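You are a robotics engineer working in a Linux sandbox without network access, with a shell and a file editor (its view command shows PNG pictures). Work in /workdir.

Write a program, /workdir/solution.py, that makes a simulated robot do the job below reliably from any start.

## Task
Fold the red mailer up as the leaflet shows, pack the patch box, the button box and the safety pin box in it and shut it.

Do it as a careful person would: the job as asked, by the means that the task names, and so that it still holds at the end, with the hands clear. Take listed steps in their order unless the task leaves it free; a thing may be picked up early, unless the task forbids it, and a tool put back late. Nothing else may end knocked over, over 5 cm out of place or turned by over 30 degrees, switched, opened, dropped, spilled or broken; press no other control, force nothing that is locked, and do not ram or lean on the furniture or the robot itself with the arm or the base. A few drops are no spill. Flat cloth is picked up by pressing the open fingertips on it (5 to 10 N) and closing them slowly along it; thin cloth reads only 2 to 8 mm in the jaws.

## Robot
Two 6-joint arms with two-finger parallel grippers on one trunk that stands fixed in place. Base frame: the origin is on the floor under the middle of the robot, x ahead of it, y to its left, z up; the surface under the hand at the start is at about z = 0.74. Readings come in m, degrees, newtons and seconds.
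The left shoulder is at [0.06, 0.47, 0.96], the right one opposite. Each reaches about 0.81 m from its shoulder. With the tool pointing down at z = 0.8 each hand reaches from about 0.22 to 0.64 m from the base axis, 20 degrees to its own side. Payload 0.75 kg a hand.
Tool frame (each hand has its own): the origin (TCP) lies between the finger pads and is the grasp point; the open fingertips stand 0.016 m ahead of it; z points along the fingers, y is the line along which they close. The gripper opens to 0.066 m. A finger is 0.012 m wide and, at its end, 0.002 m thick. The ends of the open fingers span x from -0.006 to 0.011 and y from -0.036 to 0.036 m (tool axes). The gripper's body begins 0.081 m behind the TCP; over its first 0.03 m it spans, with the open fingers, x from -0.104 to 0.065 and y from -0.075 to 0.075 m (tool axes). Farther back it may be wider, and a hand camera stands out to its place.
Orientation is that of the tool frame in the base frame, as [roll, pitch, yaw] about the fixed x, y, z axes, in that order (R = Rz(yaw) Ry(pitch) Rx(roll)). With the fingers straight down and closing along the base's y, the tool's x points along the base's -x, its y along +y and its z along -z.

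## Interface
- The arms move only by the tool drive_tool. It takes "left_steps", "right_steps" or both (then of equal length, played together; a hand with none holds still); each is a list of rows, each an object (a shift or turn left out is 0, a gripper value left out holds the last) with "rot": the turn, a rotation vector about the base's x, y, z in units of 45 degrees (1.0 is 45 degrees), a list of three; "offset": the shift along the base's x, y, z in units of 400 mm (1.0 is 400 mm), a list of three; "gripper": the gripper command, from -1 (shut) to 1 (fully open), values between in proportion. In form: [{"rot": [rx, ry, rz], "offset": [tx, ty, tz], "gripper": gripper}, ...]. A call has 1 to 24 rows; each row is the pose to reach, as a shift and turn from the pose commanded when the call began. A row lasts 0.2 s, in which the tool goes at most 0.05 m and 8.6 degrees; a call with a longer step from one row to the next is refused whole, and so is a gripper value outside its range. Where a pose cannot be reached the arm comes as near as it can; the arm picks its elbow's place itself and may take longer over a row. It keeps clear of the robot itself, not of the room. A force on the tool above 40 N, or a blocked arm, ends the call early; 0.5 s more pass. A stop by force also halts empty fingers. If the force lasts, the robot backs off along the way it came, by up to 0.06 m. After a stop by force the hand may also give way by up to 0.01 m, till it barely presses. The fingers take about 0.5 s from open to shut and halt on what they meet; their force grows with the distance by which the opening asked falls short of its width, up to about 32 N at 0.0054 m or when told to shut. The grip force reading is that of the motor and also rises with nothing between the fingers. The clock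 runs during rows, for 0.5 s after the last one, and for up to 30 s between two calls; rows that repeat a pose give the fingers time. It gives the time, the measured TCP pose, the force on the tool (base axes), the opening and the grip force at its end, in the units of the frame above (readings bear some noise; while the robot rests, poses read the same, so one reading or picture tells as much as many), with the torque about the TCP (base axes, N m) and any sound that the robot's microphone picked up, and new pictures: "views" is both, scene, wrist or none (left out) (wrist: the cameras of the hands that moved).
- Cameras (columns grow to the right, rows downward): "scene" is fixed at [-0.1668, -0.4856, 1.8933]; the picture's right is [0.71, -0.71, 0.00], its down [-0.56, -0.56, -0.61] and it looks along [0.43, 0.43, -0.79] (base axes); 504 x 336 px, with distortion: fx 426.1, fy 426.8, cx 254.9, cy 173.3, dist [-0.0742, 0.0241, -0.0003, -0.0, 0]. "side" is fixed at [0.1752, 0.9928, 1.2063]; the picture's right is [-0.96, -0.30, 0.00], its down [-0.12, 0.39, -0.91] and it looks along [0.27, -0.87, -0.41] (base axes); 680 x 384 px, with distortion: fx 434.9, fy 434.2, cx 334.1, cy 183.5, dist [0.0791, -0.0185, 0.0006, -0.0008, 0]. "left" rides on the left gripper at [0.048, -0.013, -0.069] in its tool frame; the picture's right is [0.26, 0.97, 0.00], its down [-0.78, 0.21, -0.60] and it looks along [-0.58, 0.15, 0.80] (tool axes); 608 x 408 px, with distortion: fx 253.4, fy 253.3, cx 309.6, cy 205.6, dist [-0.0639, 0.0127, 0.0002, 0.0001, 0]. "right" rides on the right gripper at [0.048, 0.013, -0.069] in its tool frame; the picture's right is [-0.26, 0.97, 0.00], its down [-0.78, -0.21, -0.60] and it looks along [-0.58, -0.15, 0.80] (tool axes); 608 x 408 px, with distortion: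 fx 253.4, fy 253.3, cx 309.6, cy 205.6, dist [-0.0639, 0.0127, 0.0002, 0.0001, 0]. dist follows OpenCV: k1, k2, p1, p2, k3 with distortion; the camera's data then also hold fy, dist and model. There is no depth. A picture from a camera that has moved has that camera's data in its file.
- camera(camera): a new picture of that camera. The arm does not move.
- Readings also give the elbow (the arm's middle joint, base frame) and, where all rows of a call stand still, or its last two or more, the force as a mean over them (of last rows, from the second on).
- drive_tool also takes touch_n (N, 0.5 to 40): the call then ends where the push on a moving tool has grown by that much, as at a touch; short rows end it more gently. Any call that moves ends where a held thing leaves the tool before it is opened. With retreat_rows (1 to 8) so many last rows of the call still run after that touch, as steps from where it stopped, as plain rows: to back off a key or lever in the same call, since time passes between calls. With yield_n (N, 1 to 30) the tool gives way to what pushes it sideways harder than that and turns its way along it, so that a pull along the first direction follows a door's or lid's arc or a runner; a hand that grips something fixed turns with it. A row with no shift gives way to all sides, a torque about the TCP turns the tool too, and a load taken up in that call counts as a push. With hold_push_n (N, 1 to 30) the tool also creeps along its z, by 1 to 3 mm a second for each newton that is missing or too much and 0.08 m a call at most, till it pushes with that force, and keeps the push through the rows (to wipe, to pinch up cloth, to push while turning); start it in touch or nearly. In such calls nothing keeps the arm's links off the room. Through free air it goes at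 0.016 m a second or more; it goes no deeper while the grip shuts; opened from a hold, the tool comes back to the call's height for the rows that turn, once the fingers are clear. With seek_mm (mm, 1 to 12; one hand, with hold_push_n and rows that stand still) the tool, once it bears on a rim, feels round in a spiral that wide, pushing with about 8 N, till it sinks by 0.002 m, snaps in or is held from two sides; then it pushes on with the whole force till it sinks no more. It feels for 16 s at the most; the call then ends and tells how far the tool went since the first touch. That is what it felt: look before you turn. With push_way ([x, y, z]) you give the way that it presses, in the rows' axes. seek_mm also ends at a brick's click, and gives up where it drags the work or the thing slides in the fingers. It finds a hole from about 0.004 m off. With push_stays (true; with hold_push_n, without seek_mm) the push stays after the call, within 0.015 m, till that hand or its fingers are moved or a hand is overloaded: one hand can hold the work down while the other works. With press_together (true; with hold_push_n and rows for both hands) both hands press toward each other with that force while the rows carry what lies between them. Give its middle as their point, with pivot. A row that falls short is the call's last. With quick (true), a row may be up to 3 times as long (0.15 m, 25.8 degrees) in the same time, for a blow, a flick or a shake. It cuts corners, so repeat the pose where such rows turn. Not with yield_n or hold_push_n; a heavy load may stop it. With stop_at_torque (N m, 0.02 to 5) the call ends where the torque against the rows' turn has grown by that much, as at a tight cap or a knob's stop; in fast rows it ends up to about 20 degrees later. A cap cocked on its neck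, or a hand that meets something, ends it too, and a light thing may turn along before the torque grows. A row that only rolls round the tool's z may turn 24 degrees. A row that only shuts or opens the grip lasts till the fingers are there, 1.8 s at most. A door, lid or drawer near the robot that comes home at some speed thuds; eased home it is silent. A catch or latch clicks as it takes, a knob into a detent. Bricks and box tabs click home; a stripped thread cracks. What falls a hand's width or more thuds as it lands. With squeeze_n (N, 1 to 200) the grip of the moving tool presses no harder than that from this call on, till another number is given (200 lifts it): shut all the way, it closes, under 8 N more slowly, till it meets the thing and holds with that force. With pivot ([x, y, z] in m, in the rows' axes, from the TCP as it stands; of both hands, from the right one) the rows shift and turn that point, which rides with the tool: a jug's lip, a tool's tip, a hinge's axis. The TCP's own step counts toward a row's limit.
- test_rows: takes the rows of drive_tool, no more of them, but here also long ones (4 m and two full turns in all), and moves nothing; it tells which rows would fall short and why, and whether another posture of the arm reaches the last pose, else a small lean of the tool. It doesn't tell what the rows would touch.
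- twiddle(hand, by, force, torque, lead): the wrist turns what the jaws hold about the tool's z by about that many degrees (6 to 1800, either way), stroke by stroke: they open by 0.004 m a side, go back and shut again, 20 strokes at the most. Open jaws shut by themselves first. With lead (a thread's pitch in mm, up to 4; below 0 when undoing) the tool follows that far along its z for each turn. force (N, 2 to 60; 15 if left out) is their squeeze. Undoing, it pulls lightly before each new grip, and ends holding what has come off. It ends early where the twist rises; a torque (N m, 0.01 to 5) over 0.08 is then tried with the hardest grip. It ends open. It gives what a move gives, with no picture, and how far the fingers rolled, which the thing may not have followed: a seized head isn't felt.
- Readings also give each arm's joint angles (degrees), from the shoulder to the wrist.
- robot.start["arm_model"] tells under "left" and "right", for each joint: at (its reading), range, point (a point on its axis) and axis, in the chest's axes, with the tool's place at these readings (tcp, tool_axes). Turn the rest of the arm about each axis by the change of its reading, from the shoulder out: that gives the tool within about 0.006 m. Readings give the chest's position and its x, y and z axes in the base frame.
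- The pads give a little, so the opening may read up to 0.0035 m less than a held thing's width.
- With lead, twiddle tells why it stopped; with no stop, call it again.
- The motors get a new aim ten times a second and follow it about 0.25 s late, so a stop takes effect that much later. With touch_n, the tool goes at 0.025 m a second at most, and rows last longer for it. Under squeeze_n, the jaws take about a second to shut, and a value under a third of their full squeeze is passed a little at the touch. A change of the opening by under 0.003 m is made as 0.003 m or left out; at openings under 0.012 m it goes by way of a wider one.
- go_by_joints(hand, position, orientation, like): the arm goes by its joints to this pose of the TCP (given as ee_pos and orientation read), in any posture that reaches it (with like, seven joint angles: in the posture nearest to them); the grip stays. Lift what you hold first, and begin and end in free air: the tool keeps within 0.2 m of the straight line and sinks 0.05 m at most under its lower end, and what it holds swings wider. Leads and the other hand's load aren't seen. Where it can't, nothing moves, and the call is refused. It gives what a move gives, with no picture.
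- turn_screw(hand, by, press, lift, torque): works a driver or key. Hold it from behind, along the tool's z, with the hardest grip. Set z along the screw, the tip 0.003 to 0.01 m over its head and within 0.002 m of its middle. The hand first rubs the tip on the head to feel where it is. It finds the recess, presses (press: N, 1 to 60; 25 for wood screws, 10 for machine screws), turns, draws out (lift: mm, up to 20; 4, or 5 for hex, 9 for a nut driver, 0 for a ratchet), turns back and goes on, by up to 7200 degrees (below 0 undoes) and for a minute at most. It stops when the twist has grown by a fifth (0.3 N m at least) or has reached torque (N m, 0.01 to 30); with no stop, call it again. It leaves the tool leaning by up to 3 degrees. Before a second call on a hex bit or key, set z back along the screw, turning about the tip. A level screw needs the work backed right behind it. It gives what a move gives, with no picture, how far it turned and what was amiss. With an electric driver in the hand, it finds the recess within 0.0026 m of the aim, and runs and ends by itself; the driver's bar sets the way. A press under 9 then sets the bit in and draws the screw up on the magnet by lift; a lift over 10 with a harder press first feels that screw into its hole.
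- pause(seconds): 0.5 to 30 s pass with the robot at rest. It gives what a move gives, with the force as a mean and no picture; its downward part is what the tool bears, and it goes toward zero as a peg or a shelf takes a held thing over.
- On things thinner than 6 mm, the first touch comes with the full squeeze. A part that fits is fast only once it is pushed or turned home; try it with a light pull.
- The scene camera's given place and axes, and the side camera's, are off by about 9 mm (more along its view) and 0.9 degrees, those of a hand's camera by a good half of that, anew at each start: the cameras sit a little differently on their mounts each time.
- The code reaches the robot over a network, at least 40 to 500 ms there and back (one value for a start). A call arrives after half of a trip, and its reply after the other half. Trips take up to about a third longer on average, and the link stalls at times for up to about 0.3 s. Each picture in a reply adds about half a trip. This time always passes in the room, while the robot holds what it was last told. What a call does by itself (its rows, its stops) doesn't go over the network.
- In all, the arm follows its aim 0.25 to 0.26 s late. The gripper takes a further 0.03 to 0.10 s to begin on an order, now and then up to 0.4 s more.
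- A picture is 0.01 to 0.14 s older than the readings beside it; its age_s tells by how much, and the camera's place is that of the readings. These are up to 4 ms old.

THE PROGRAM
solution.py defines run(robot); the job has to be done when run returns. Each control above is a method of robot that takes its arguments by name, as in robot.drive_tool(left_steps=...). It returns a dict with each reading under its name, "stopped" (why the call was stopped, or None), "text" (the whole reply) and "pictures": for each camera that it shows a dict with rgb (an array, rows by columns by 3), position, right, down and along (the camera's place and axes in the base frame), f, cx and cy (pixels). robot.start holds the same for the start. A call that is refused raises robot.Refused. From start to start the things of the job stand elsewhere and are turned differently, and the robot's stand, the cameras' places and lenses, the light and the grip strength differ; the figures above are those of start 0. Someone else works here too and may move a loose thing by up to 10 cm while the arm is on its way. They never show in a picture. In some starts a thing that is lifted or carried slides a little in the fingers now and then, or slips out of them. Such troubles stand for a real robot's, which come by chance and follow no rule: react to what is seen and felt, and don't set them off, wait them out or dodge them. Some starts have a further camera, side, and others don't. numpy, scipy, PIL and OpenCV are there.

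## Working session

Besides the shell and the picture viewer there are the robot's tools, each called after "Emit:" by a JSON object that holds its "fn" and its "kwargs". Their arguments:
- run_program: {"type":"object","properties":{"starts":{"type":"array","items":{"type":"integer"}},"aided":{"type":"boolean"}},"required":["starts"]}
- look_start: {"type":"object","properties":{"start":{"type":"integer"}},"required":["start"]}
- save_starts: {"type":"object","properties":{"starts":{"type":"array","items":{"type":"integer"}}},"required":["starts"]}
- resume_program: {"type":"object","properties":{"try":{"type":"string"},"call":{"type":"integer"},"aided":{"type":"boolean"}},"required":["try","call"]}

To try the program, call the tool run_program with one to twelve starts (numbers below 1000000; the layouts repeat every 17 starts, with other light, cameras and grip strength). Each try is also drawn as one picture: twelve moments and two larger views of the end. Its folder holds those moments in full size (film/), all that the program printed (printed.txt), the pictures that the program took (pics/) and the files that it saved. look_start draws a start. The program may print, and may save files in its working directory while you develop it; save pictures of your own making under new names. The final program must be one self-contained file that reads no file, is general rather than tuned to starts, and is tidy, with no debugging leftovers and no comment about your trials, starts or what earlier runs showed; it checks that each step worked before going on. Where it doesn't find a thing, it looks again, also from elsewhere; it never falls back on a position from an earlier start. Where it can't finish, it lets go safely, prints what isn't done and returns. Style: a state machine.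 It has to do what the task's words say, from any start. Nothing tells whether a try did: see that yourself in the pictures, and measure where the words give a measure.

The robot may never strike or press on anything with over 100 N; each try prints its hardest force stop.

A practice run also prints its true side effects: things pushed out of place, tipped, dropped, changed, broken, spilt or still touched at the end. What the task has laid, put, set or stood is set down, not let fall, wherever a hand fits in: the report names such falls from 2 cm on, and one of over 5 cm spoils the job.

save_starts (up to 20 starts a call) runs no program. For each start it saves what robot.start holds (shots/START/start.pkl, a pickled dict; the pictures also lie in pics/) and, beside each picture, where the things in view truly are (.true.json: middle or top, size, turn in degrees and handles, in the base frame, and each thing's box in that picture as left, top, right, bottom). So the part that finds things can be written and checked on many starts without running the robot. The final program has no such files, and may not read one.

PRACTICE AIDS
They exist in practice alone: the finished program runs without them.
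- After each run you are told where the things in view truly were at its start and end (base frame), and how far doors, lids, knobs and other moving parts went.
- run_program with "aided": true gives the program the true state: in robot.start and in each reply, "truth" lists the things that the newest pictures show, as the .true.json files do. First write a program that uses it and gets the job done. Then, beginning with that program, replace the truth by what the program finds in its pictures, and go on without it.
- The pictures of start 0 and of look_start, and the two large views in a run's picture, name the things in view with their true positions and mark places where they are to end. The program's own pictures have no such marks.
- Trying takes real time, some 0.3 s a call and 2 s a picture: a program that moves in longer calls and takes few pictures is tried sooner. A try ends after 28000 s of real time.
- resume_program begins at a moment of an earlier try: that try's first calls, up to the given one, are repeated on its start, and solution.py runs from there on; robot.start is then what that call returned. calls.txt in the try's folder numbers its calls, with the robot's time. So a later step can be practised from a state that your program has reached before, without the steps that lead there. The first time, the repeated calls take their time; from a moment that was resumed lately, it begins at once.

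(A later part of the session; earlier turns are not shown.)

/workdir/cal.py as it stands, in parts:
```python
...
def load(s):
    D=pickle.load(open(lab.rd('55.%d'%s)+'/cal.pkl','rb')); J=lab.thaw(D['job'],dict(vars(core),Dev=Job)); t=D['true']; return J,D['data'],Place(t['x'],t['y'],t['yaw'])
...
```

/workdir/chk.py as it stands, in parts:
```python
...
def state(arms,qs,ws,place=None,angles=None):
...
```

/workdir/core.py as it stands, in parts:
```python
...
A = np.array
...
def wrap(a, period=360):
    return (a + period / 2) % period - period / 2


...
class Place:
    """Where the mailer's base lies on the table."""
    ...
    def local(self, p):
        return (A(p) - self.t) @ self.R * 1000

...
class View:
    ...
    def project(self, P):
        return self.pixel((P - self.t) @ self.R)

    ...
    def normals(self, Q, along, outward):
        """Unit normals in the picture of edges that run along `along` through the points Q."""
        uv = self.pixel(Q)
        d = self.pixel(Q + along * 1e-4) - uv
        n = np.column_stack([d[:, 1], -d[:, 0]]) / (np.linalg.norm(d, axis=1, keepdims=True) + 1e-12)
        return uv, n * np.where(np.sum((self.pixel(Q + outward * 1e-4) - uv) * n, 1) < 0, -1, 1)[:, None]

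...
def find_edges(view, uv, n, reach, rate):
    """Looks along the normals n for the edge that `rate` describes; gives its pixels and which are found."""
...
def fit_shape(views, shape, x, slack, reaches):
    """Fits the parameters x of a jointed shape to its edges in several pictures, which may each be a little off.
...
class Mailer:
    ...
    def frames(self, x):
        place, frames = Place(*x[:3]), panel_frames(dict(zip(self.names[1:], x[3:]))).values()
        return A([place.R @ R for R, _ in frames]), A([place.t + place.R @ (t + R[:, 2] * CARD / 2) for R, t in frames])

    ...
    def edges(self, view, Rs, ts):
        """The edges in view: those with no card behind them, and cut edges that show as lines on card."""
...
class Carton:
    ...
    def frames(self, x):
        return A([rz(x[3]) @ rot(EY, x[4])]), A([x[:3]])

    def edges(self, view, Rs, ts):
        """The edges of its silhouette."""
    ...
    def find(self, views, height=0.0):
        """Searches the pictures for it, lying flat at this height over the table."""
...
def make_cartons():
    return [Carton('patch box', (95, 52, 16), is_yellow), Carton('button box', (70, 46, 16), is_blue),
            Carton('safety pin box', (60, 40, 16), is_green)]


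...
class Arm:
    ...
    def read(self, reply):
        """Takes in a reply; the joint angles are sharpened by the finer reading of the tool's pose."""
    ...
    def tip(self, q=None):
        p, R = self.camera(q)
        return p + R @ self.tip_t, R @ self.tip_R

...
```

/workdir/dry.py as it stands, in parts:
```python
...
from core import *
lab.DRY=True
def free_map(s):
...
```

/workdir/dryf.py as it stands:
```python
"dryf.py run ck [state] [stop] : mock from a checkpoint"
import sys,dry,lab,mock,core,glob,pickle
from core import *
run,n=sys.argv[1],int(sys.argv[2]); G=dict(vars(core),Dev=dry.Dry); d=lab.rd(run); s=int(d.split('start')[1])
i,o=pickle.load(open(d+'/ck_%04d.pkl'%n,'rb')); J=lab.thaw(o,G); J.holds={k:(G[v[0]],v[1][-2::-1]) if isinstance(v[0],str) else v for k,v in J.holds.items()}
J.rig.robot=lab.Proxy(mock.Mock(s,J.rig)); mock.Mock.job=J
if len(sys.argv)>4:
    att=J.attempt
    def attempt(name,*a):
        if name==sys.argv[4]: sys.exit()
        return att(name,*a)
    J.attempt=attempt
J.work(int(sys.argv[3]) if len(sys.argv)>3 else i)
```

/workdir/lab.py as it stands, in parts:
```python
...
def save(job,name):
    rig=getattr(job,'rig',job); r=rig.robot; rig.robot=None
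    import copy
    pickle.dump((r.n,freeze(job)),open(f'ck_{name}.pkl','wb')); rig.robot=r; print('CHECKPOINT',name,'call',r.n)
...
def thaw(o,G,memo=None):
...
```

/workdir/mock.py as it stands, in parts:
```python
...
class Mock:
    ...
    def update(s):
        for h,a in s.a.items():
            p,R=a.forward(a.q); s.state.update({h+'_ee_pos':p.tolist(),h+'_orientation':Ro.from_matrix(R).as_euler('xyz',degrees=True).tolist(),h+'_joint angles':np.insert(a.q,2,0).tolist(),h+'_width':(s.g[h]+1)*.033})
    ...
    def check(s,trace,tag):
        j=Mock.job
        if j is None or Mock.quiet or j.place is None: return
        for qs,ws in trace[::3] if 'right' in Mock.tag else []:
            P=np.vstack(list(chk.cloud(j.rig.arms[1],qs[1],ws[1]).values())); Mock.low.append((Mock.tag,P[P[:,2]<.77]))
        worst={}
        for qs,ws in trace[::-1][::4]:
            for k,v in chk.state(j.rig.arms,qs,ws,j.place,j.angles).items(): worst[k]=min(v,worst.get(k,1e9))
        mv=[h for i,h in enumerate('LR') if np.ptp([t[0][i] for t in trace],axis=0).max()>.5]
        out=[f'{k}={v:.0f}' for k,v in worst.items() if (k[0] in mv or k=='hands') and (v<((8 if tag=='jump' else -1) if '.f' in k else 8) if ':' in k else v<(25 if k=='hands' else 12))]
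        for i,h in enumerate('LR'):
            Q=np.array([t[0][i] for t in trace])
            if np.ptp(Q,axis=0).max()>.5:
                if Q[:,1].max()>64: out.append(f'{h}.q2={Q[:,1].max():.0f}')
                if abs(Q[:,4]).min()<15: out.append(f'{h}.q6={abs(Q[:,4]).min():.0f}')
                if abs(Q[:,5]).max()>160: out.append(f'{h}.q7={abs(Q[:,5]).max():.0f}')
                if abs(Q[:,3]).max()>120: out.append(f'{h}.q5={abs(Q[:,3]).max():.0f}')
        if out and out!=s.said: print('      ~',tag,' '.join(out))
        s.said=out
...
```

```bash
cd /workdir && sed -i 's/^lab.DRY=True/lab.DRY=True; core.GIVE[:]=0/' dry.py && python3 dryf.py 58 459 24 2>&1 | tail -50; cat chk.py | head -50
```

```text
press the right wall home
pack the patch box
      ~ jump R.q7=161
      ~ drive R.q7=160
      ~ drive R.q7=160
      ~ drive hands=18
      ~ drive hands=6
      ~ drive hands=5
      ~ drive hands=8
stow the patch box
      ~ drive hands=13
      ~ drive hands=23
stow the patch box
pack the button box
stow the button box
      ~ drive R.rail:front=6 R.d405:front=0
stow the button box
pack the safety pin box
      ~ drive hands=22
stow the safety pin box
fold the tuck flap
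fold the right wing
      ~ drive R.rail:rw=0
fold the left wing
      ~ drive L.rail:lw=0
shut the lid
      ~ drive L.rail:tuck=6
      ~ drive L.rail:lw=0
"offline clearance checks"
import numpy as np, cv2, core
from core import *
from scipy.spatial import cKDTree
def boxpts(x0,x1,y0,y1,d0,d1,n=6.):
    g=[np.linspace(a,b,max(2,int(abs(b-a)/n)+1)) for a,b in ((x0,x1),(y0,y1),(-d1,-d0))]
    P=np.stack(np.meshgrid(*g,indexing='ij'),-1); m=np.zeros(P.shape[:3],bool); m[[0,-1]]=m[:,[0,-1]]=m[:,:,[0,-1]]=True; return P[m]
def hand(w,side):
    w*=1000; parts={}
    for s,nm in ((1,'f+'),(-1,'f-')):
        parts[nm]=np.vstack([boxpts(-4.9-.357*d,4.9+.205*d,s*(w/2+.097*d),s*(w/2+2.3+.415*d),d,d,4.) for d in np.arange(0,98,3.)])
    parts['rail']=boxpts(-32,32,-77,77,97,127); parts['motor']=boxpts(-30,30,-30,30,135,235)
    parts['d405']=boxpts(-104,-30,-22,22,97,150); c=-13 if side=='left' else 13; parts['cam']=boxpts(32,65,c-15,c+15,85,115)
    return {k:v/1000 for k,v in parts.items()}
def cloud(arm,q,w):
    p,R=arm.tip(q); parts={k:v@R.T+p for k,v in hand(w,arm.side).items()}
    pts=arm.chain(q)[0]; e,wr=pts[2],pts[3]; d=unit(wr-e); u=unit(np.cross(d,EZ)); v=np.cross(d,u)
    parts['arm']=A([e+(wr-e)*t+.035*(u*np.cos(a)+v*np.sin(a)) for t in np.linspace(0,1,25) for a in np.arange(12)*np.pi/6]); return parts
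def panel_dist(P,place,angles):
    F=panel_frames(angles); Q=(P-place.t)@place.R; out={}
    for k,(R,t) in F.items():
        U=(Q-t)@R; poly=PANELS[k][3]
        if k=='front': poly=A([(-132,-95),(-59,-95),(-59,95),(-132,95)])/1000
        n=np.roll(poly,-1,0)-poly; n=np.column_stack([n[:,1],-n[:,0]]); n/=np.linalg.norm(n,axis=1,keepdims=True)+1e-12
        e=(U[:,:2]@n.T-np.sum(n*poly,1)).max(1); out[k]=np.hypot(np.maximum(e,0),np.maximum(abs(U[:,2]-.0015)-.0015,0)).min()*1000
    return out
def state(arms,qs,ws,place=None,angles=None):
    C=[cloud(a,q,w) for a,q,w in zip(arms,qs,ws)]; out={}
    for a,c in zip(arms,C):
        h=a.side[0].upper()
        for k,P in c.items():
            if k[0]!='f': out[f'{h}.{k}-table']=(P[:,2].min()-TABLE)*1000
            out[f'{h}.{k}-stand']=np.hypot(np.maximum(P[:,0]-.19,0),np.maximum(P[:,2]-.833,0)).min()*1000
            lf=A([np.maximum(.60+np.maximum(P[:,2]-.74,0)*.45-P[:,0],0),np.maximum(P[:,1]-.16,0),np.maximum(P[:,2]-1.03,0)]); out[f'{h}.{k}-leaflet']=np.linalg.norm(lf,axis=0).min()*1000
            if place is not None and (P[:,2].min()<1.02):
                for n,d in panel_dist(P,place,angles).items(): out[f'{h}.{k}:{n}']=d
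    out['hands']=cKDTree(np.vstack(list(C[0].values()))).query(np.vstack(list(C[1].values())))[0].min()*1000
    return out
def draw(arms,qs,ws,place,angles,size=420):
    "three views in the mailer frame"
    C=[(np.vstack(list(cloud(a,q,w).values()))-place.t)@place.R for a,q,w in zip(arms,qs,ws)]; ims=[]
    for M in (A([[0,-1,0],[-1,0,0]]),A([[0,-1,0],[0,0,-1]]),A([[1,0,0],[0,0,-1]])):
        im=np.full((size,size,3),255,'uint8'); c=A([.5,.5 if M[1,0] else .85])*size; px=lambda P:np.round(P@M.T*size/.6+c).astype('int32')
        for P,col in zip(C,((200,120,0),(0,150,0))):
            for u in px(P): cv2.circle(im,tuple(map(int,u)),0,col,-1)
        for k,(R,t) in panel_frames(angles).items():
            poly=PANELS[k][3]; cv2.polylines(im,[px(np.column_stack([poly,np.full(len(poly),.0015)])@R.T+t)],True,(0,0,220),1)
        ims.append(im)
    return np.hstack(ims)
```

```bash
cd /workdir && python3 - <<'EOF'
import re
s=open('chk.py').read()
s=s.replace("""    return out
def draw""","""    if out['hands']<25:
        out['hands']=99
        for a,P in C[0].items():
            T=cKDTree(P)
            for b,Q in C[1].items(): out[f'L.{a}:R.{b}']=T.query(Q)[0].min()*1000-10
    return out
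def draw""")
open('chk.py','w').write(s)
s=open('mock.py').read()
s=s.replace("(k[0] in mv or k=='hands')","(k[0] in mv or k=='hands' or ':R.' in k)")
open('mock.py','w').write(s)
EOF
python3 dryf.py 58 459 24 2>&1 | tail -50
```

```text
press the right wall home
pack the patch box
      ~ jump R.q7=161
      ~ drive R.q7=160
      ~ drive R.q7=160
      ~ drive L.f-:R.rail=-4
      ~ drive L.f-:R.f-=-5 L.f-:R.rail=-4
      ~ drive L.f-:R.f-=-2
stow the patch box
stow the patch box
pack the button box
stow the button box
      ~ drive R.rail:front=6 R.d405:front=0
stow the button box
pack the safety pin box
stow the safety pin box
fold the tuck flap
fold the right wing
      ~ drive R.rail:rw=0
fold the left wing
      ~ drive L.rail:lw=0
shut the lid
      ~ drive L.rail:tuck=6
      ~ drive L.rail:lw=0
```

```bash
cd /workdir && cat > tq.py <<'EOF'
import sys,mock,chk,numpy as np
sys.argv=['x','58','459','24','pack the safety pin box']
_c=mock.Mock.check
def check(s,trace,tag):
    j=mock.Mock.job
    if 'stow the button' in mock.Mock.tag:
        for qs,ws in trace[::3]:
            st=chk.state(j.rig.arms,qs,ws,j.place,j.angles); p,R=j.right.tip(qs[1]); print(j.place.local(p),R[:,2]*100,round(st['R.d405:front']))
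mock.Mock.check=check
exec(open('dryf.py').read())
EOF
python3 tq.py | tail -32
```

```text
press the right wall home
pack the patch box
stow the patch box
stow the patch box
pack the button box
stow the button box
[ -5.  -13.5 110. ] [ 17.4  -0.4 -98.5] 122
[ -1.  -16.3 105.2] [ 23.   -7.6 -97. ] 110
[  3.  -19.  100.5] [ 26.4 -16.  -95.1] 93
[  3.  -19.   37.6] [ 26.4 -16.  -95.1] 35
[  3.  -19.   26.5] [ 26.4 -16.  -95.1] 24
[  3.  -19.   20.5] [ 26.4 -16.  -95.1] 19
[  0.  -34.3   3.3] [ 25.  -18.7 -95. ] 3
[ -1.1 -50.3  -1.8] [ 24.5 -19.6 -95. ] 0
[ -1.1 -54.9  -1.5] [ 24.5 -19.5 -95. ] 0
[  3.  -47.1  29.8] [ 26.4 -16.  -95.1] 27
[  3.  -47.1  30.5] [ 26.4 -16.  -95.1] 28
[  3.  -47.1  90.2] [ 26.4 -16.  -95.1] 84
[  3.  -47.  100.7] [ 26.4 -16.  -95.1] 94
[ -1.  -37.3 105.5] [ 23.   -7.6 -97. ] 110
[ -4.4 -29.  109.5] [ 18.3  -1.3 -98.3] 121
stow the button box
[ -5.  -27.6 110.2] [ 17.4  -0.4 -98.5] 122
[ -9.5 -97.3 113.2] [ 17.4  -0.3 -98.5] 126
[ -14.  -167.   116.2] [ 17.4  -0.3 -98.5] 130
[ -18.5 -236.8  119.2] [ 17.4  -0.3 -98.5] 134
[ -20.  -260.   120.2] [ 17.4  -0.3 -98.5] 143
```

Emit:
{"fn": "resume_program", "kwargs": {"try": "058_start10", "call": 459, "aided": true}}

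```text
start 10: the program ran to its end; ended at 1031 s after 146 calls; force stops 0; side effects: none; picture: runs/059_start10/film.png
truly, at the start (base frame, m): red mailer middle [0.422, 0.262, 0.741], turned -85.0 degrees; patch box middle [0.42, -0.115, 0.748], turned -75.0 degrees; red mailer inside top [0.426, 0.262, 0.743], turned -85.0 degrees; button box middle [0.332, -0.127, 0.748], turned -79.0 degrees; safety pin box middle [0.519, -0.101, 0.748], turned -88.0 degrees; red mailer front wall middle [0.327, 0.254, 0.741], turned to 0.0 degrees (shut 90.0, open 0.0); red mailer right outer wall middle [0.433, 0.127, 0.741], turned to -0.0 degrees (shut 90.0, open 0.0); red mailer back wall middle [0.518, 0.27, 0.741], turned to -0.0 degrees (shut 90.0, open 0.0); red mailer right front ear middle [0.338, 0.133, 0.741], turned to -0.0 degrees (shut 90.0, open 0.0); red mailer right back ear middle [0.526, 0.148, 0.741], turned to 0.0 degrees (shut 90.0, open 0.0); red mailer right wall top middle [0.436, 0.088, 0.741], turned to 0.0 degrees (shut 90.0, open 0.0); red mailer left outer wall middle [0.412, 0.396, 0.741], turned to -0.0 degrees (shut 90.0, open 0.0); red mailer left front ear middle [0.319, 0.375, 0.741], turned to -0.0 degrees (shut 90.0, open 0.0); red mailer right inner wall middle [0.439, 0.048, 0.741], turned to 0.0 degrees (shut 90.0, open 0.0); red mailer left back ear middle [0.506, 0.39, 0.741], turned to 0.0 degrees (shut 90.0, open 0.0); red mailer lid middle [0.611, 0.277, 0.741], turned to -0.0 degrees (shut 90.0, open 0.0)
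truly, at the end (base frame, m): red mailer middle [0.374, -0.001, 0.741], turned -91.0 degrees; patch box middle [0.383, 0.042, 0.751], turned -2.0 degrees; red mailer inside top [0.378, -0.001, 0.743], turned -91.0 degrees; button box middle [0.375, -0.052, 0.751], turned 1.0 degrees; safety pin box middle [0.541, -0.214, 0.748], turned 0.0 degrees; red mailer right lid wing middle [0.445, -0.116, 0.87], turned to -1.1 degrees (shut 90.0, open 0.0); red mailer left lid wing middle [0.447, 0.112, 0.871], turned to 0.0 degrees (shut 90.0, open 0.0); red mailer left wall top middle [0.376, 0.094, 0.815], turned to 90.1 degrees (shut 90.0, open 0.0); red mailer right wall top middle [0.373, -0.096, 0.815], turned to 88.6 degrees (shut 90.0, open 0.0); red mailer left front ear middle [0.343, 0.095, 0.777], turned to 89.5 degrees (shut 90.0, open 0.0); red mailer right front ear middle [0.34, -0.096, 0.777], turned to 89.5 degrees (shut 90.0, open 0.0); red mailer left outer wall middle [0.376, 0.098, 0.778], turned to 89.6 degrees (shut 90.0, open 0.0); red mailer right outer wall middle [0.373, -0.1, 0.778], turned to 89.6 degrees (shut 90.0, open 0.0); tea towel middle [0.452, 0.651, 0.76], its own corners [[0.495, 0.638, 0.741], [0.531, 0.758, 0.742], [0.454, 0.738, 0.742], [0.337, 0.594, 0.741]], 24% lying open; red mailer left inner wall middle [0.375, 0.09, 0.779], turned to 89.4 degrees (shut 90.0, open 0.0); red mailer right inner wall middle [0.373, -0.092, 0.779], turned to 90.8 degrees (shut 90.0, open 0.0)
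truly, parts that move: red mailer front wall turns from 90 (shut) to 0 (open) degrees: 0 at the start, 0 to 89.9 on the way, 89.4 at the end; red mailer right outer wall turns from 90 (shut) to 0 (open) degrees: -0 at the start, -0 to 90.2 on the way, 89.6 at the end; red mailer back wall turns from 90 (shut) to 0 (open) degrees: -0 at the start, -0 to 89.5 on the way, 89.5 at the end; red mailer right front ear turns from 90 (shut) to 0 (open) degrees: -0 at the start, -0 to 91.4 on the way, 89.5 at the end; red mailer right back ear turns from 90 (shut) to 0 (open) degrees: 0 at the start, 0 to 92.5 on the way, 89.5 at the end; red mailer right wall top turns from 90 (shut) to 0 (open) degrees: 0 at the start, 0 to 89.6 on the way, 88.6 at the end; red mailer left outer wall turns from 90 (shut) to 0 (open) degrees: -0 at the start, -0 to 90.3 on the way, 89.6 at the end; red mailer left front ear turns from 90 (shut) to 0 (open) degrees: -0 at the start, -0 to 91 on the way, 89.5 at the end
```

```bash
cd /workdir && cut -c1-250 runs/059_start10/out.txt
```

```text
recal 0.67
[459] t=816 #24 press the right wall home
   [478] survey (0.374 0.000 -1) err 2.0 2.3 -0.4 h334/738 v1.1 front=89/89 back=88/89 lid=-10/-12 ro=87/90 rt=90/89 ri=90/91
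[478] t=852 #25 pack the patch box
   [498] width 50.8
   [503] width 50.8
   [514] survey (0.374 0.000 -1) err 0.8 1.8 -0.5 h248/557 v1.8 front=89/89 back=89/89 lid=-10/-12
    pat (0.379 0.015 -2) err [ 0.  0.  1. -1.]; but (0.510 -0.273 -0) err [ 3.  4.  1. -1.]; saf (0.541 -0.209 -0) err [ 0.  5. -1. -0.]
[516] t=907 #26 stow the patch box
   [524] survey (0.374 0.000 -1) err 0.2 1.4 -0.6 h261/549 v1.4 front=90/89 back=89/89 lid=-11/-12
   [526] no fit patch box
   [526] no fit patch box
    pat (0.379 0.054 -1) err [-4. 11.  0.  1.]; but (0.510 -0.273 -0) err [ 3.  4.  1. -1.]; saf (0.541 -0.209 -0) err [ 0.  5. -1. -0.]
   FAILED stow the patch box front=89 back=89 lid=-12 lfe=90 lbe=90 lo=90 lt=90 li=89 rfe=90 rbe=90 ro=90 rt=89 ri=91
[526] t=921 #26 stow the patch box
    pat (0.379 0.054 -1) err [-4. 11.  0.  1.]; but (0.510 -0.273 -0) err [ 3.  4.  1. -1.]; saf (0.541 -0.209 -0) err [ 0.  5. -1. -0.]
[527] t=925 #27 pack the button box
   [539] width 45.0
   [543] width 45.0
   [554] survey (0.374 0.000 -1) err 0.4 1.3 -0.7 h259/555 v1.4 front=90/90 back=89/89 lid=-11/-12
    pat (0.379 0.054 -1) err [-4. 11.  0.  1.]; but (0.375 -0.027 -1) err [ 1.  1.  0. -0.]; saf (0.541 -0.209 -0) err [ 0.  5. -1. -0.]
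[556] t=963 #28 stow the button box
   [565] survey (0.374 0.000 -1) err 0.4 1.6 -0.7 h240/557 v1.4 front=90/89 back=89/89 lid=-11/-12
   [567] no fit button box
    pat (0.379 0.054 -1) err [-4. 11.  0.  1.]; but (0.375 -0.044 1) err [ 0.  1.  0. -0.]; saf (0.541 -0.209 -0) err [ 0.  5. -1. -0.]
   FAILED stow the button box front=89 back=89 lid=-12 lfe=90 lbe=90 lo=90 lt=90 li=89 rfe=90 rbe=90 ro=90 rt=89 ri=91
[567] t=978 #28 stow the button box
   [576] survey (0.374 0.000 -1) err 0.4 1.6 -0.6 h245/555 v1.4 front=90/89 back=89/90 lid=-11/-12
    pat (0.379 0.054 -1) err [-4. 11.  0.  1.]; but (0.375 -0.049 0) err [-0.  1. -0. -1.]; saf (0.541 -0.209 -0) err [ 0.  5. -1. -0.]
   FAILED stow the button box front=89 back=90 lid=-12 lfe=90 lbe=90 lo=90 lt=90 li=89 rfe=90 rbe=90 ro=90 rt=89 ri=91
[578] t=992 #28 stow the button box
   [587] survey (0.374 0.000 -1) err 0.4 1.6 -0.5 h235/556 v1.4 front=90/89 back=89/90 lid=-11/-12
    pat (0.379 0.054 -1) err [-4. 11.  0.  1.]; but (0.375 -0.049 0) err [ 0.  2.  0. -1.]; saf (0.541 -0.209 -0) err [ 0.  5. -1. -0.]
   FAILED stow the button box front=89 back=90 lid=-12 lfe=90 lbe=90 lo=90 lt=90 li=89 rfe=90 rbe=90 ro=90 rt=89 ri=91
[589] t=1007 #28 stow the button box
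   [599] survey (0.374 0.000 -1) err 0.2 1.5 -0.5 h250/555 v1.4 front=90/89 back=89/90 lid=-11/-12
    pat (0.379 0.054 -1) err [-4. 11.  0.  1.]; but (0.375 -0.050 -0) err [ 0.  1.  0. -1.]; saf (0.541 -0.209 -0) err [ 0.  5. -1. -0.]
   FAILED stow the button box front=89 back=90 lid=-12 lfe=90 lbe=90 lo=90 lt=90 li=89 rfe=90 rbe=90 ro=90 rt=89 ri=91
Gave up: could not stow the button box. Not done: stow the button box, pack the safety pin box, stow the safety pin box, fold the tuck flap, fold the right wing, fold the left wing, shut the lid.
real time 384 s
```

View /workdir/runs/059_start10/film.png

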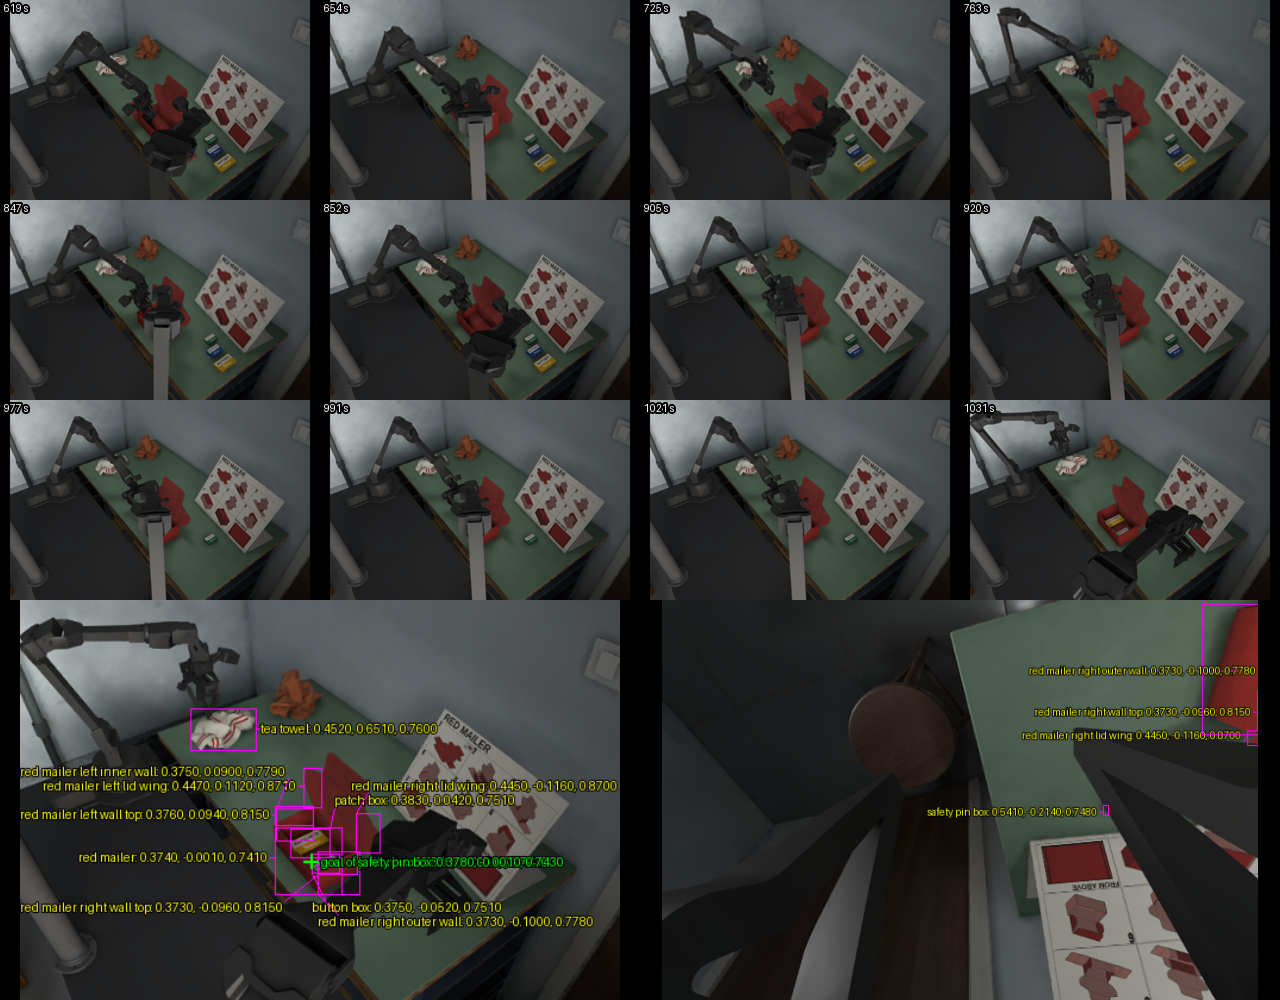

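```bash
cd /workdir && cat > bl.py <<'EOF'
"bl.py run ck a b : right tip and boxes in the mailer frame"
import sys,pickle,numpy as np,lab,core
from core import *
run,ck,a,b=sys.argv[1],*map(int,sys.argv[2:5]); d=lab.rd(run)
i,o=pickle.load(open(d+'/ck_%04d.pkl'%ck,'rb')); J=lab.thaw(o,dict(vars(core),Dev=core.Job)); T={}
for e in pickle.load(open(d+'/log.pkl','rb')):
    r=e['r']; T.update({t['name']:t for t in r.get('truth') or []})
    if a<=e['n']<=b and 'right_width' in r:
        J.right.read(r); m=T['red mailer']; pl=Place(*m['centre'][:2],m['yaw']+90); now={t['name'] for t in r.get('truth') or []}
        print(e['n'],e['name'][:5],pl.local(J.right.tip()[0]),'w%.1f'%(J.right.width*1e3),J.right.force.round(),*['%s%s %s y%.0f t%s'%(k[:3],'' if k in now else '?',pl.local(T[k]['centre']).round(),wrap(T[k]['yaw']-pl.yaw,180),T[k].get('tilt')) for k in sys.argv[5:] for k in [n for n in T if n.startswith(k)]])
EOF
python3 bl.py 59 478 497 524 patch; python3 bl.py 59 556 557 576 butt; ls runs/059_start10/pics | tail -40 | tr '\n' ' '; cat mont.py
```

```text
497 drive [ 128.2 -351.3    6.1] w64.6 [0. 0. 2.] pat [ 129. -350.    8.] y1 t0
498 drive [ 129.3 -351.6    5.4] w50.8 [-0. -0.  6.] pat [ 129. -352.    8.] y1 t0
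499 drive [ 130.3 -350.1   34.6] w50.8 [-1.  0. -3.] pat [ 130. -350.   37.] y1 t0
500 drive [  -3.3 -200.7   61.2] w50.8 [-0. -1. -3.] pat [  -2. -201.   66.] y0 t0
501 drive [  1.6  19.7 100.2] w50.8 [-4. -7. -0.] pat [  3.  18. 106.] y0 t1
502 pause [  1.6  20.  100.3] w50.8 [-4. -7. -0.] pat [  3.  19. 107.] y0 t1
504 drive [ 4.3 19.6 27.5] w50.8 [1. 1. 1.] pat [ 5. 19. 34.] y0 t1
505 drive [ 1.  20.  22.7] w50.8 [-3. -6.  2.] pat [ 1. 19. 29.] y0 t1
506 drive [ 3.4 21.8 28. ] w50.8 [ 1.  1. -3.] pat [ 4. 21. 34.] y1 t1
507 drive [ 3.2 19.2 25.4] w50.8 [ 1.  2. -2.] pat [ 4. 18. 32.] y0 t0
508 drive [ 4.5 15.4  5.2] w50.8 [-3. -6.  2.] pat [ 5. 15. 11.] y0 t1
509 drive [ 5.9 16.7  5.1] w63.8 [ 0. -1.  0.] pat [ 5. 15. 11.] y0 t0
510 drive [  4.   20.2 100.2] w63.8 [-1. -1. -3.] pat [ 5. 15. 11.] y0 t0
511 drive [ -2.7  11.5 109.4] w63.8 [ 4.  7. -1.] pat [ 5. 15. 11.] y0 t0
512 pause [ -2.9  11.4 109.6] w63.8 [ 4.  6. -1.] pat [ 5. 15. 11.] y0 t0
515 pause [ -2.9  11.3 109.8] w63.8 [ 4.  7. -1.] pat [ 5. 15. 11.] y0 t0
517 drive [ 7.8  6.  28.5] w15.9 [1. 2. 3.] pat [ 5. 15. 11.] y0 t0
518 drive [ 5.   7.7 26.8] w15.9 [-4. -5.  2.] pat [ 5. 15. 11.] y0 t0
519 drive [ 3.2 48.3 31.7] w15.9 [ 1.  2. -2.] pat [ 8. 43. 11.] y-1 t0
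520 drive [ 0.8 46.7 99.9] w66.0 [-0.  0. -3.] pat [ 8. 43. 11.] y-1 t0
521 drive [ -4.3  27.5 112.2] w66.0 [-5. -8. -2.] pat [ 8. 43. 11.] y-1 t0
522 pause [ -4.2  27.5 112.2] w66.0 [-4. -7. -0.] pat [ 8. 43. 11.] y-1 t0
557 drive [  0.5 -20.2  26.8] w16.3 [-0. -0.  2.] but [  0. -28.  11.] y0 t0
558 drive [  0.2 -19.   25. ] w16.3 [-3. -6.  0.] but [  0. -28.  11.] y0 t0
559 drive [  2.  -18.9  26.1] w16.3 [ 0.  1. -2.] but [  0. -28.  11.] y0 t0
560 drive [  4.6 -42.6  31.9] w16.3 [ 2.  3. -2.] but [  2. -45.  11.] y2 t0
561 drive [  3.4 -45.7  98.6] w64.0 [ 0. -0. -3.] but [  2. -45.  11.] y2 t0
562 drive [ -4. -26. 110.] w64.0 [-0. -0. -2.] but [  2. -45.  11.] y2 t0
563 pause [ -3.8 -25.8 110.5] w64.0 [ 0. -0. -2.] but [  2. -45.  11.] y2 t0
566 pause [ -3.4 -25.4 111.2] w64.0 [ 0.  0. -2.] but [  2. -45.  11.] y2 t0
568 drive [  1.7 -35.9  28.2] w16.1 [-0.  1.  2.] but [  2. -45.  11.] y2 t0
569 drive [  1.8 -36.7  25.6] w16.1 [-2. -4.  1.] but [  2. -45.  11.] y2 t0
570 drive [  2.4 -35.8  26.2] w16.1 [-4. -5.  0.] but [  2. -45.  11.] y2 t0
571 drive [  3.3 -44.2  29.8] w16.1 [-0.  0. -2.] but [  2. -50.  11.] y2 t0
572 drive [  2.1 -44.9  99.1] w64.0 [-0. -1. -2.] but [  2. -50.  11.] y2 t0
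573 drive [ -4.5 -25.2 110.3] w64.0 [-1.  0. -2.] but [  2. -50.  11.] y2 t0
574 pause [ -4.  -24.9 111.2] w64.0 [ 1. -0. -3.] but [  2. -50.  11.] y2 t0
579_scene.json 579_scene.png 580_right.json 580_right.png 582_right.json 582_right.png 589_right.json 589_right.png 599_right.json 599_right.png 609_scene.json 609_scene.png 610_right.json 610_right.png 612_right.json 612_right.png 620_scene.json 620_scene.png 621_right.json 621_right.png 623_right.json 623_right.png 631_scene.json 631_scene.png 632_right.json 632_right.png 634_right.json 634_right.png 642_scene.json 642_scene.png 643_right.json 643_right.png 645_right.json 645_right.png 654_scene.json 654_scene.png 655_right.json 655_right.png 657_right.json 657_right.png "mont.py run cols scale name... : montage of pics into v/a.png"
import sys,lab
from PIL import Image
d=lab.rd(sys.argv[1]); c=int(sys.argv[2]); s=float(sys.argv[3]); I=[Image.open(f'{d}/{n if "/" in n else "pics/"+n}.png') for n in sys.argv[4:]]
w,h=int(608*s),int(408*s); im=Image.new('RGB',(w*c,h*-(-len(I)//c)))
for i,x in enumerate(I): im.paste(x.resize((w,int(x.height*w/x.width)),Image.LANCZOS),(w*(i%c),h*(i//c)))
im.save('/workdir/v/a.png')
```

```bash
cd /workdir && python3 mont.py 59 2 1 582_right 599_right 623_right 634_right; cat tb2.py; ls runs/059_start10/bx*; cat src/b1_vision.py | sed -n 1,135p
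```

```text
import sys; a=sys.argv[1:]; sys.argv=sys.argv[:1]
from tb import *
import cv2
ims=[]
for n,f,v,T,J in views(a[0]):
    if str(n) in a[1:]:
        im=cv2.resize(v.rgb,None,fx=2,fy=2,interpolation=cv2.INTER_CUBIC).clip(0,255).astype('uint8')
        for b in J.cartons:
            if b.name in T and np.linalg.norm(A(T[b.name]['centre'])-J.right.tip()[0])<.07:
                t=T[b.name]; x,sp,_,hit=fit_shape([v],b,[*t['centre'],t['yaw'],0],[.008,.008,.0007,8,.3],(.008,.005,.003,.002))
                rate,part,P,al,ou=b.edges(v,*b.frames(x))[0]; uv,nn=v.normals((P-v.t)@v.R,al@v.R,ou@v.R); fo,g=find_edges(v,uv,nn,4,rate)
                for p,q,k in zip(uv,fo,g):
                    cv2.circle(im,tuple((p*2+.5).astype(int)),1,(255,0,0),-1)
                    if k: cv2.circle(im,tuple((q*2+.5).astype(int)),2,(255,255,255),1)
        ims.append(im[60:460,400:860])
Image.fromarray(np.hstack(ims)).save('v/a.png')
runs/059_start10/bx_0492_pat.pkl
runs/059_start10/bx_0503_pat.pkl
runs/059_start10/bx_0516_pat.pkl
runs/059_start10/bx_0526_pat.pkl
runs/059_start10/bx_0533_but.pkl
runs/059_start10/bx_0543_but.pkl
runs/059_start10/bx_0556_but.pkl
runs/059_start10/bx_0567_but.pkl
runs/059_start10/bx_0578_but.pkl
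runs/059_start10/bx_0589_but.pkl
runs/059_start10/bx_0601_but.pkl
class View:
    """A picture with its lens and the place of its camera."""

    def __init__(self, picture):
        self.rgb = picture['rgb'].astype('float32')
        f = picture['f']
        self.K = A([[f, 0, picture['cx']], [0, picture.get('fy', f), picture['cy']], [0, 0, 1]])
        self.dist = A(picture.get('dist', [0] * 5), float)
        u, _, v = np.linalg.svd(np.column_stack([picture[k] for k in ('right', 'down', 'along')]))
        self.R, self.t = u @ v, A(picture['position'], float)
        self.slack = (0.0007, 0.003)

    def pixel(self, Q):
        """Pixels of points that are given in the camera's frame."""
        z = np.maximum(Q[..., 2], 1e-3)
        x, y = Q[..., 0] / z, Q[..., 1] / z
        k1, k2, p1, p2, k3 = self.dist
        r2 = np.minimum(x * x + y * y, 2.5)
        g = 1 + r2 * (k1 + r2 * (k2 + r2 * k3))
        u = x * g + 2 * p1 * x * y + p2 * (r2 + 2 * x * x)
        v = y * g + p1 * (r2 + 2 * y * y) + 2 * p2 * x * y
        return np.stack([self.K[0, 0] * u + self.K[0, 2], self.K[1, 1] * v + self.K[1, 2]], -1)

    def project(self, P):
        return self.pixel((P - self.t) @ self.R)

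    def inside(self, uv, margin=4):
        h, w = self.rgb.shape[:2]
        return ((uv[..., 0] > margin) & (uv[..., 0] < w - 1 - margin)
                & (uv[..., 1] > margin) & (uv[..., 1] < h - 1 - margin))

    def sees(self, P):
        Q = (P - self.t) @ self.R
        return (Q[..., 2] > 0.5 * np.linalg.norm(Q, axis=-1)) & self.inside(self.pixel(Q))

    def sample(self, uv):
        uv = uv.astype('float32')
        return cv2.remap(self.rgb, uv[..., 0], uv[..., 1], cv2.INTER_LINEAR)

    def normals(self, Q, along, outward):
        """Unit normals in the picture of edges that run along `along` through the points Q."""
        uv = self.pixel(Q)
        d = self.pixel(Q + along * 1e-4) - uv
        n = np.column_stack([d[:, 1], -d[:, 0]]) / (np.linalg.norm(d, axis=1, keepdims=True) + 1e-12)
        return uv, n * np.where(np.sum((self.pixel(Q + outward * 1e-4) - uv) * n, 1) < 0, -1, 1)[:, None]

    def gradients(self, Q, n):
        """How far the pixels move along n when the points Q move by a metre along each axis."""
        uv = self.pixel(Q)
        return np.stack([np.sum((self.pixel(Q + e * 1e-5) - uv) * n, 1) / 1e-5 for e in np.eye(3)], 1)


def excess(c, i, j):
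    """By what share the colours c hold more of channel i than of channel j."""
    return (c[..., i] - c[..., j]) / (c[..., i] + c[..., j] + 6)


def redness(c):
    return excess(c, 0, 1)


def is_card(c):
    return (redness(c) > 0.2) & (excess(c, 1, 2) < 0.2)


def is_yellow(c):
    return (excess(c, 1, 2) > 0.3) & (redness(c) > 0) & (redness(c) < 0.24)


def is_blue(c):
    return (excess(c, 2, 0) > 0.1) & (excess(c, 2, 1) > 0.08)


def is_green(c):
    return (redness(c) < -0.21) & (excess(c, 1, 2) > 0.1)


def is_white(c):
    return (c.min(-1) > 0.76 * c.max(-1)) & (c.min(-1) > 80) & (redness(c) > -0.045)


def is_table(c):
    green = c[..., 1]
    return (redness(c) < np.where(green > 30, -0.02, -0.04)) & (green > 14) & (green > 0.97 * c[..., 2])


def card_on_table(c):
    """Rates each step of the profiles c as a change from card to table."""
    red, table = redness(c), is_table(c)
    ok = (red[:, :-14] > 0.17) & (red[:, 2:-12] > 0.17) & table[:, 12:-2] & table[:, 14:]
    return np.where(ok, red[:, 5:-9] - red[:, 9:-5], -9), c[..., 0] - c[..., 1]


def card_on_light(c):
    """The same, where the background may also be something as light as the card's red."""
    red, green = redness(c), c[..., 1]
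    clear = is_table(c)[:, 12:] | ((red[:, 12:] < 0.05) & (green[:, 12:] > 1.1 * c[:, :-12, 0]))
    ok = (red[:, :-14] > 0.17) & (red[:, 2:-12] > 0.17) & clear[:, :-2] & clear[:, 2:]
    return np.where(ok, red[:, 5:-9] - red[:, 9:-5], -9), c[..., 0] - green


def cut_on_card(c):
    """Rates each step of the profiles c as the middle of a pale cut edge with red card on both sides."""
    red = redness(c)
    sides = np.minimum(red[:, :-14], red[:, 14:])
    middle = (red[:, 6:-8] + red[:, 7:-7] + red[:, 8:-6]) / 3
    dip = np.maximum(np.percentile(red, 70, axis=1, keepdims=True) - 0.03 - red, 0)
    return np.where(sides > 0.25, sides - middle - 0.04, -9), -200 * (np.cumsum(dip, 1) - dip / 2)


def finger_on_light(c):
    """Rates each step of the profiles c as a change from a dark finger to something lighter."""
    v = c.max(2)
    dark, light = np.maximum(v[:, :-14], v[:, 2:-12]), np.minimum(v[:, 12:-2], v[:, 14:])
    ok = (dark < 70) & (light > 1.6 * dark + 12)
    return np.where(ok, (v[:, 9:-5] - v[:, 5:-9]) / (light + 5) - 0.1, -9), -v


def find_edges(view, uv, n, reach, rate):
    """Looks along the normals n for the edge that `rate` describes; gives its pixels and which are found."""
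    steps = np.arange(-reach - 4, reach + 4.01, 0.5)
    score, level = rate(view.sample(uv[:, None] + n[:, None] * steps[None, :, None]))
    score = score - 0.003 * abs(steps[7:-7])
    rows, k = np.arange(len(uv)), score.argmax(1)
    window = level[rows[:, None], k[:, None] + np.arange(15)]
    high, low = window[:, :3].mean(1, keepdims=True), window[:, -3:].mean(1, keepdims=True)
    share = np.clip((window - low) / np.maximum(high - low, 1), -0.2, 1.2)
    found = uv + n * (steps[k + 7] + (share.sum(1) - 7.5) * 0.5)[:, None]
    return found, (score[rows, k] > 0) & view.inside(found)


def fit_pose(view, R, t, edges, rate, reaches, slack):
    """Fits the pose (R, t) of a rigid thing in the camera's frame to its edges in the picture."""
    R0, t0 = R, t
    for reach in reaches:
```

View /workdir/v/a.png

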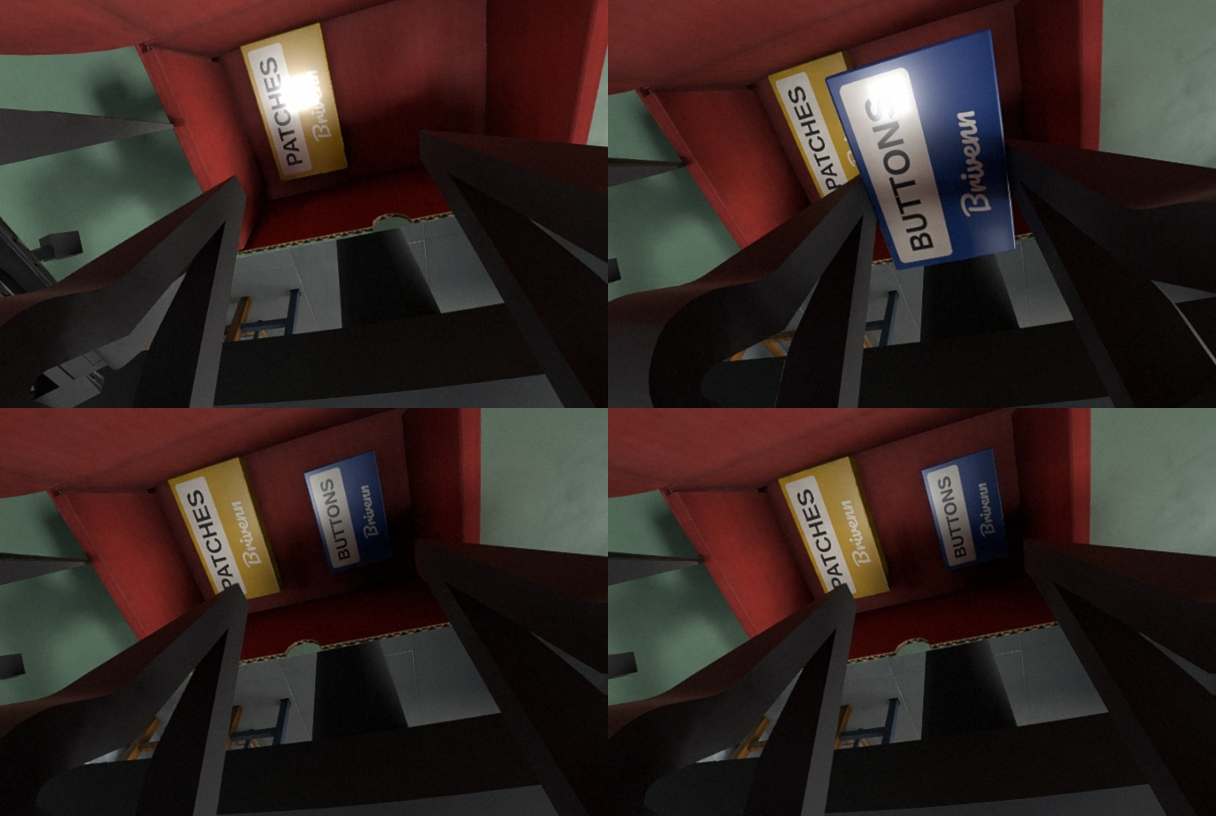

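```bash
cd /workdir && cat > tb3.py <<'EOF'
"tb3.py run [names] : box fits from truth+offset on saved views; draws edges"
import sys,glob,pickle,lab,cv2,numpy as np
from core import *
from PIL import Image
ims=[]
for spec in sys.argv[1].split(','):
  for f in sorted(glob.glob(lab.rd(spec)+'/bx_*.pkl')):
    d=pickle.load(open(f,'rb')); t=d['T']; b=next(b for b in make_cartons() if b.name==d['name']); V=[]
    for u in d['views']: v=object.__new__(View); v.__dict__.update(u); v.rgb=v.rgb.astype('float32'); V.append(v)
    if not t or d['held']: continue
    out=f[-12:-4]
    for off in ((0,0,0),(0.004,0.005,0),(0,-0.011,0)):
        x,sp,_,hit=fit_shape(V,b,[*(A(t['centre'])+off),t['yaw'],0],[.008,.008,.002,8,.3],(.008,.0048,.003,.002)); out+=' | h%d/%d sp%.1f e%s'%(hit.sum(),len(hit),max(sp[:2])*1e3,np.append((x[:3]-t['centre'])*1e3,x[3]-t['yaw']).round().astype(int))
    b.centre=None; ok=b.find(V,t['centre'][2]-.748); out+=' find %s'%(ok and ((b.centre-t['centre'])*1e3).round())
    print(out)
    if f[-12:-4] in sys.argv[2:]:
        v=V[0]; im=cv2.resize(v.rgb,None,fx=2,fy=2,interpolation=cv2.INTER_CUBIC).clip(0,255).astype('uint8'); x=[*t['centre'],t['yaw'],0]
        for rate,part,P,al,ou in b.edges(v,*b.frames(x)):
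            uv,nn=v.normals((P-v.t)@v.R,al@v.R,ou@v.R); fo,g=find_edges(v,uv,nn,5,rate)
            for p,q,k in zip(uv,fo,g):
                cv2.circle(im,tuple((p*2+.5).astype(int)),1,(0,255,255),-1)
                if k: cv2.circle(im,tuple((q*2+.5).astype(int)),2,(255,255,255),1)
        c=(v.project(A(t['centre']))*2).astype(int); c=np.clip(c,200,[1016,616]); ims.append(im[c[1]-200:c[1]+200,c[0]-200:c[0]+200])
if ims: Image.fromarray(np.hstack(ims)).save('v/a.png')
EOF
python3 tb3.py 59 0526_pat 0567_but 0516_pat
```

```text
0492_pat | h70/92 sp0.8 e[ 1  0  2 -1] | h56/92 sp0.8 e[ 2  1  1 -1] | h25/92 sp8.0 e[  1 -11   2  -1] find [1. 0. 2.]
0516_pat | h74/92 sp0.9 e[ 0  0  1 -1] | h76/92 sp0.9 e[ 0  0  1 -1] | h20/92 sp8.0 e[  0 -11   1  -1] find False
0526_pat | h63/92 sp0.9 e[1 0 1 0] | h67/92 sp0.9 e[1 0 1 0] | h24/92 sp8.0 e[  0 -11   1   0] find False
0533_but | h56/72 sp0.8 e[ 1  1  1 -1] | h65/72 sp0.8 e[ 1  1  1 -2] | h22/72 sp8.0 e[  1 -11   1  -2] find [ 0.  1. -1.]
0556_but | h71/72 sp0.9 e[1 1 0 0] | h71/72 sp0.9 e[1 1 0 0] | h21/72 sp8.0 e[  1 -11   0   0] find [1. 1. 0.]
0567_but | h65/72 sp0.9 e[1 1 0 0] | h65/72 sp0.9 e[1 1 0 0] | h18/80 sp1.3 e[  1 -11   0  -1] find [0. 1. 0.]
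0578_but | h68/72 sp0.9 e[ 0  1  0 -1] | h68/72 sp0.9 e[ 0  1  0 -1] | h21/80 sp1.3 e[ 0 -8  0 -1] find [-0.  1. -0.]
0589_but | h71/72 sp0.9 e[ 0  2  0 -1] | h71/72 sp0.9 e[ 0  2  0 -1] | h24/80 sp1.3 e[ 0 -9  0 -1] find [0. 2. 0.]
0601_but | h69/72 sp0.9 e[ 0  1  0 -1] | h69/72 sp0.9 e[ 0  1  0 -1] | h21/80 sp1.3 e[ 0 -8  0 -1] find [0. 1. 0.]
```

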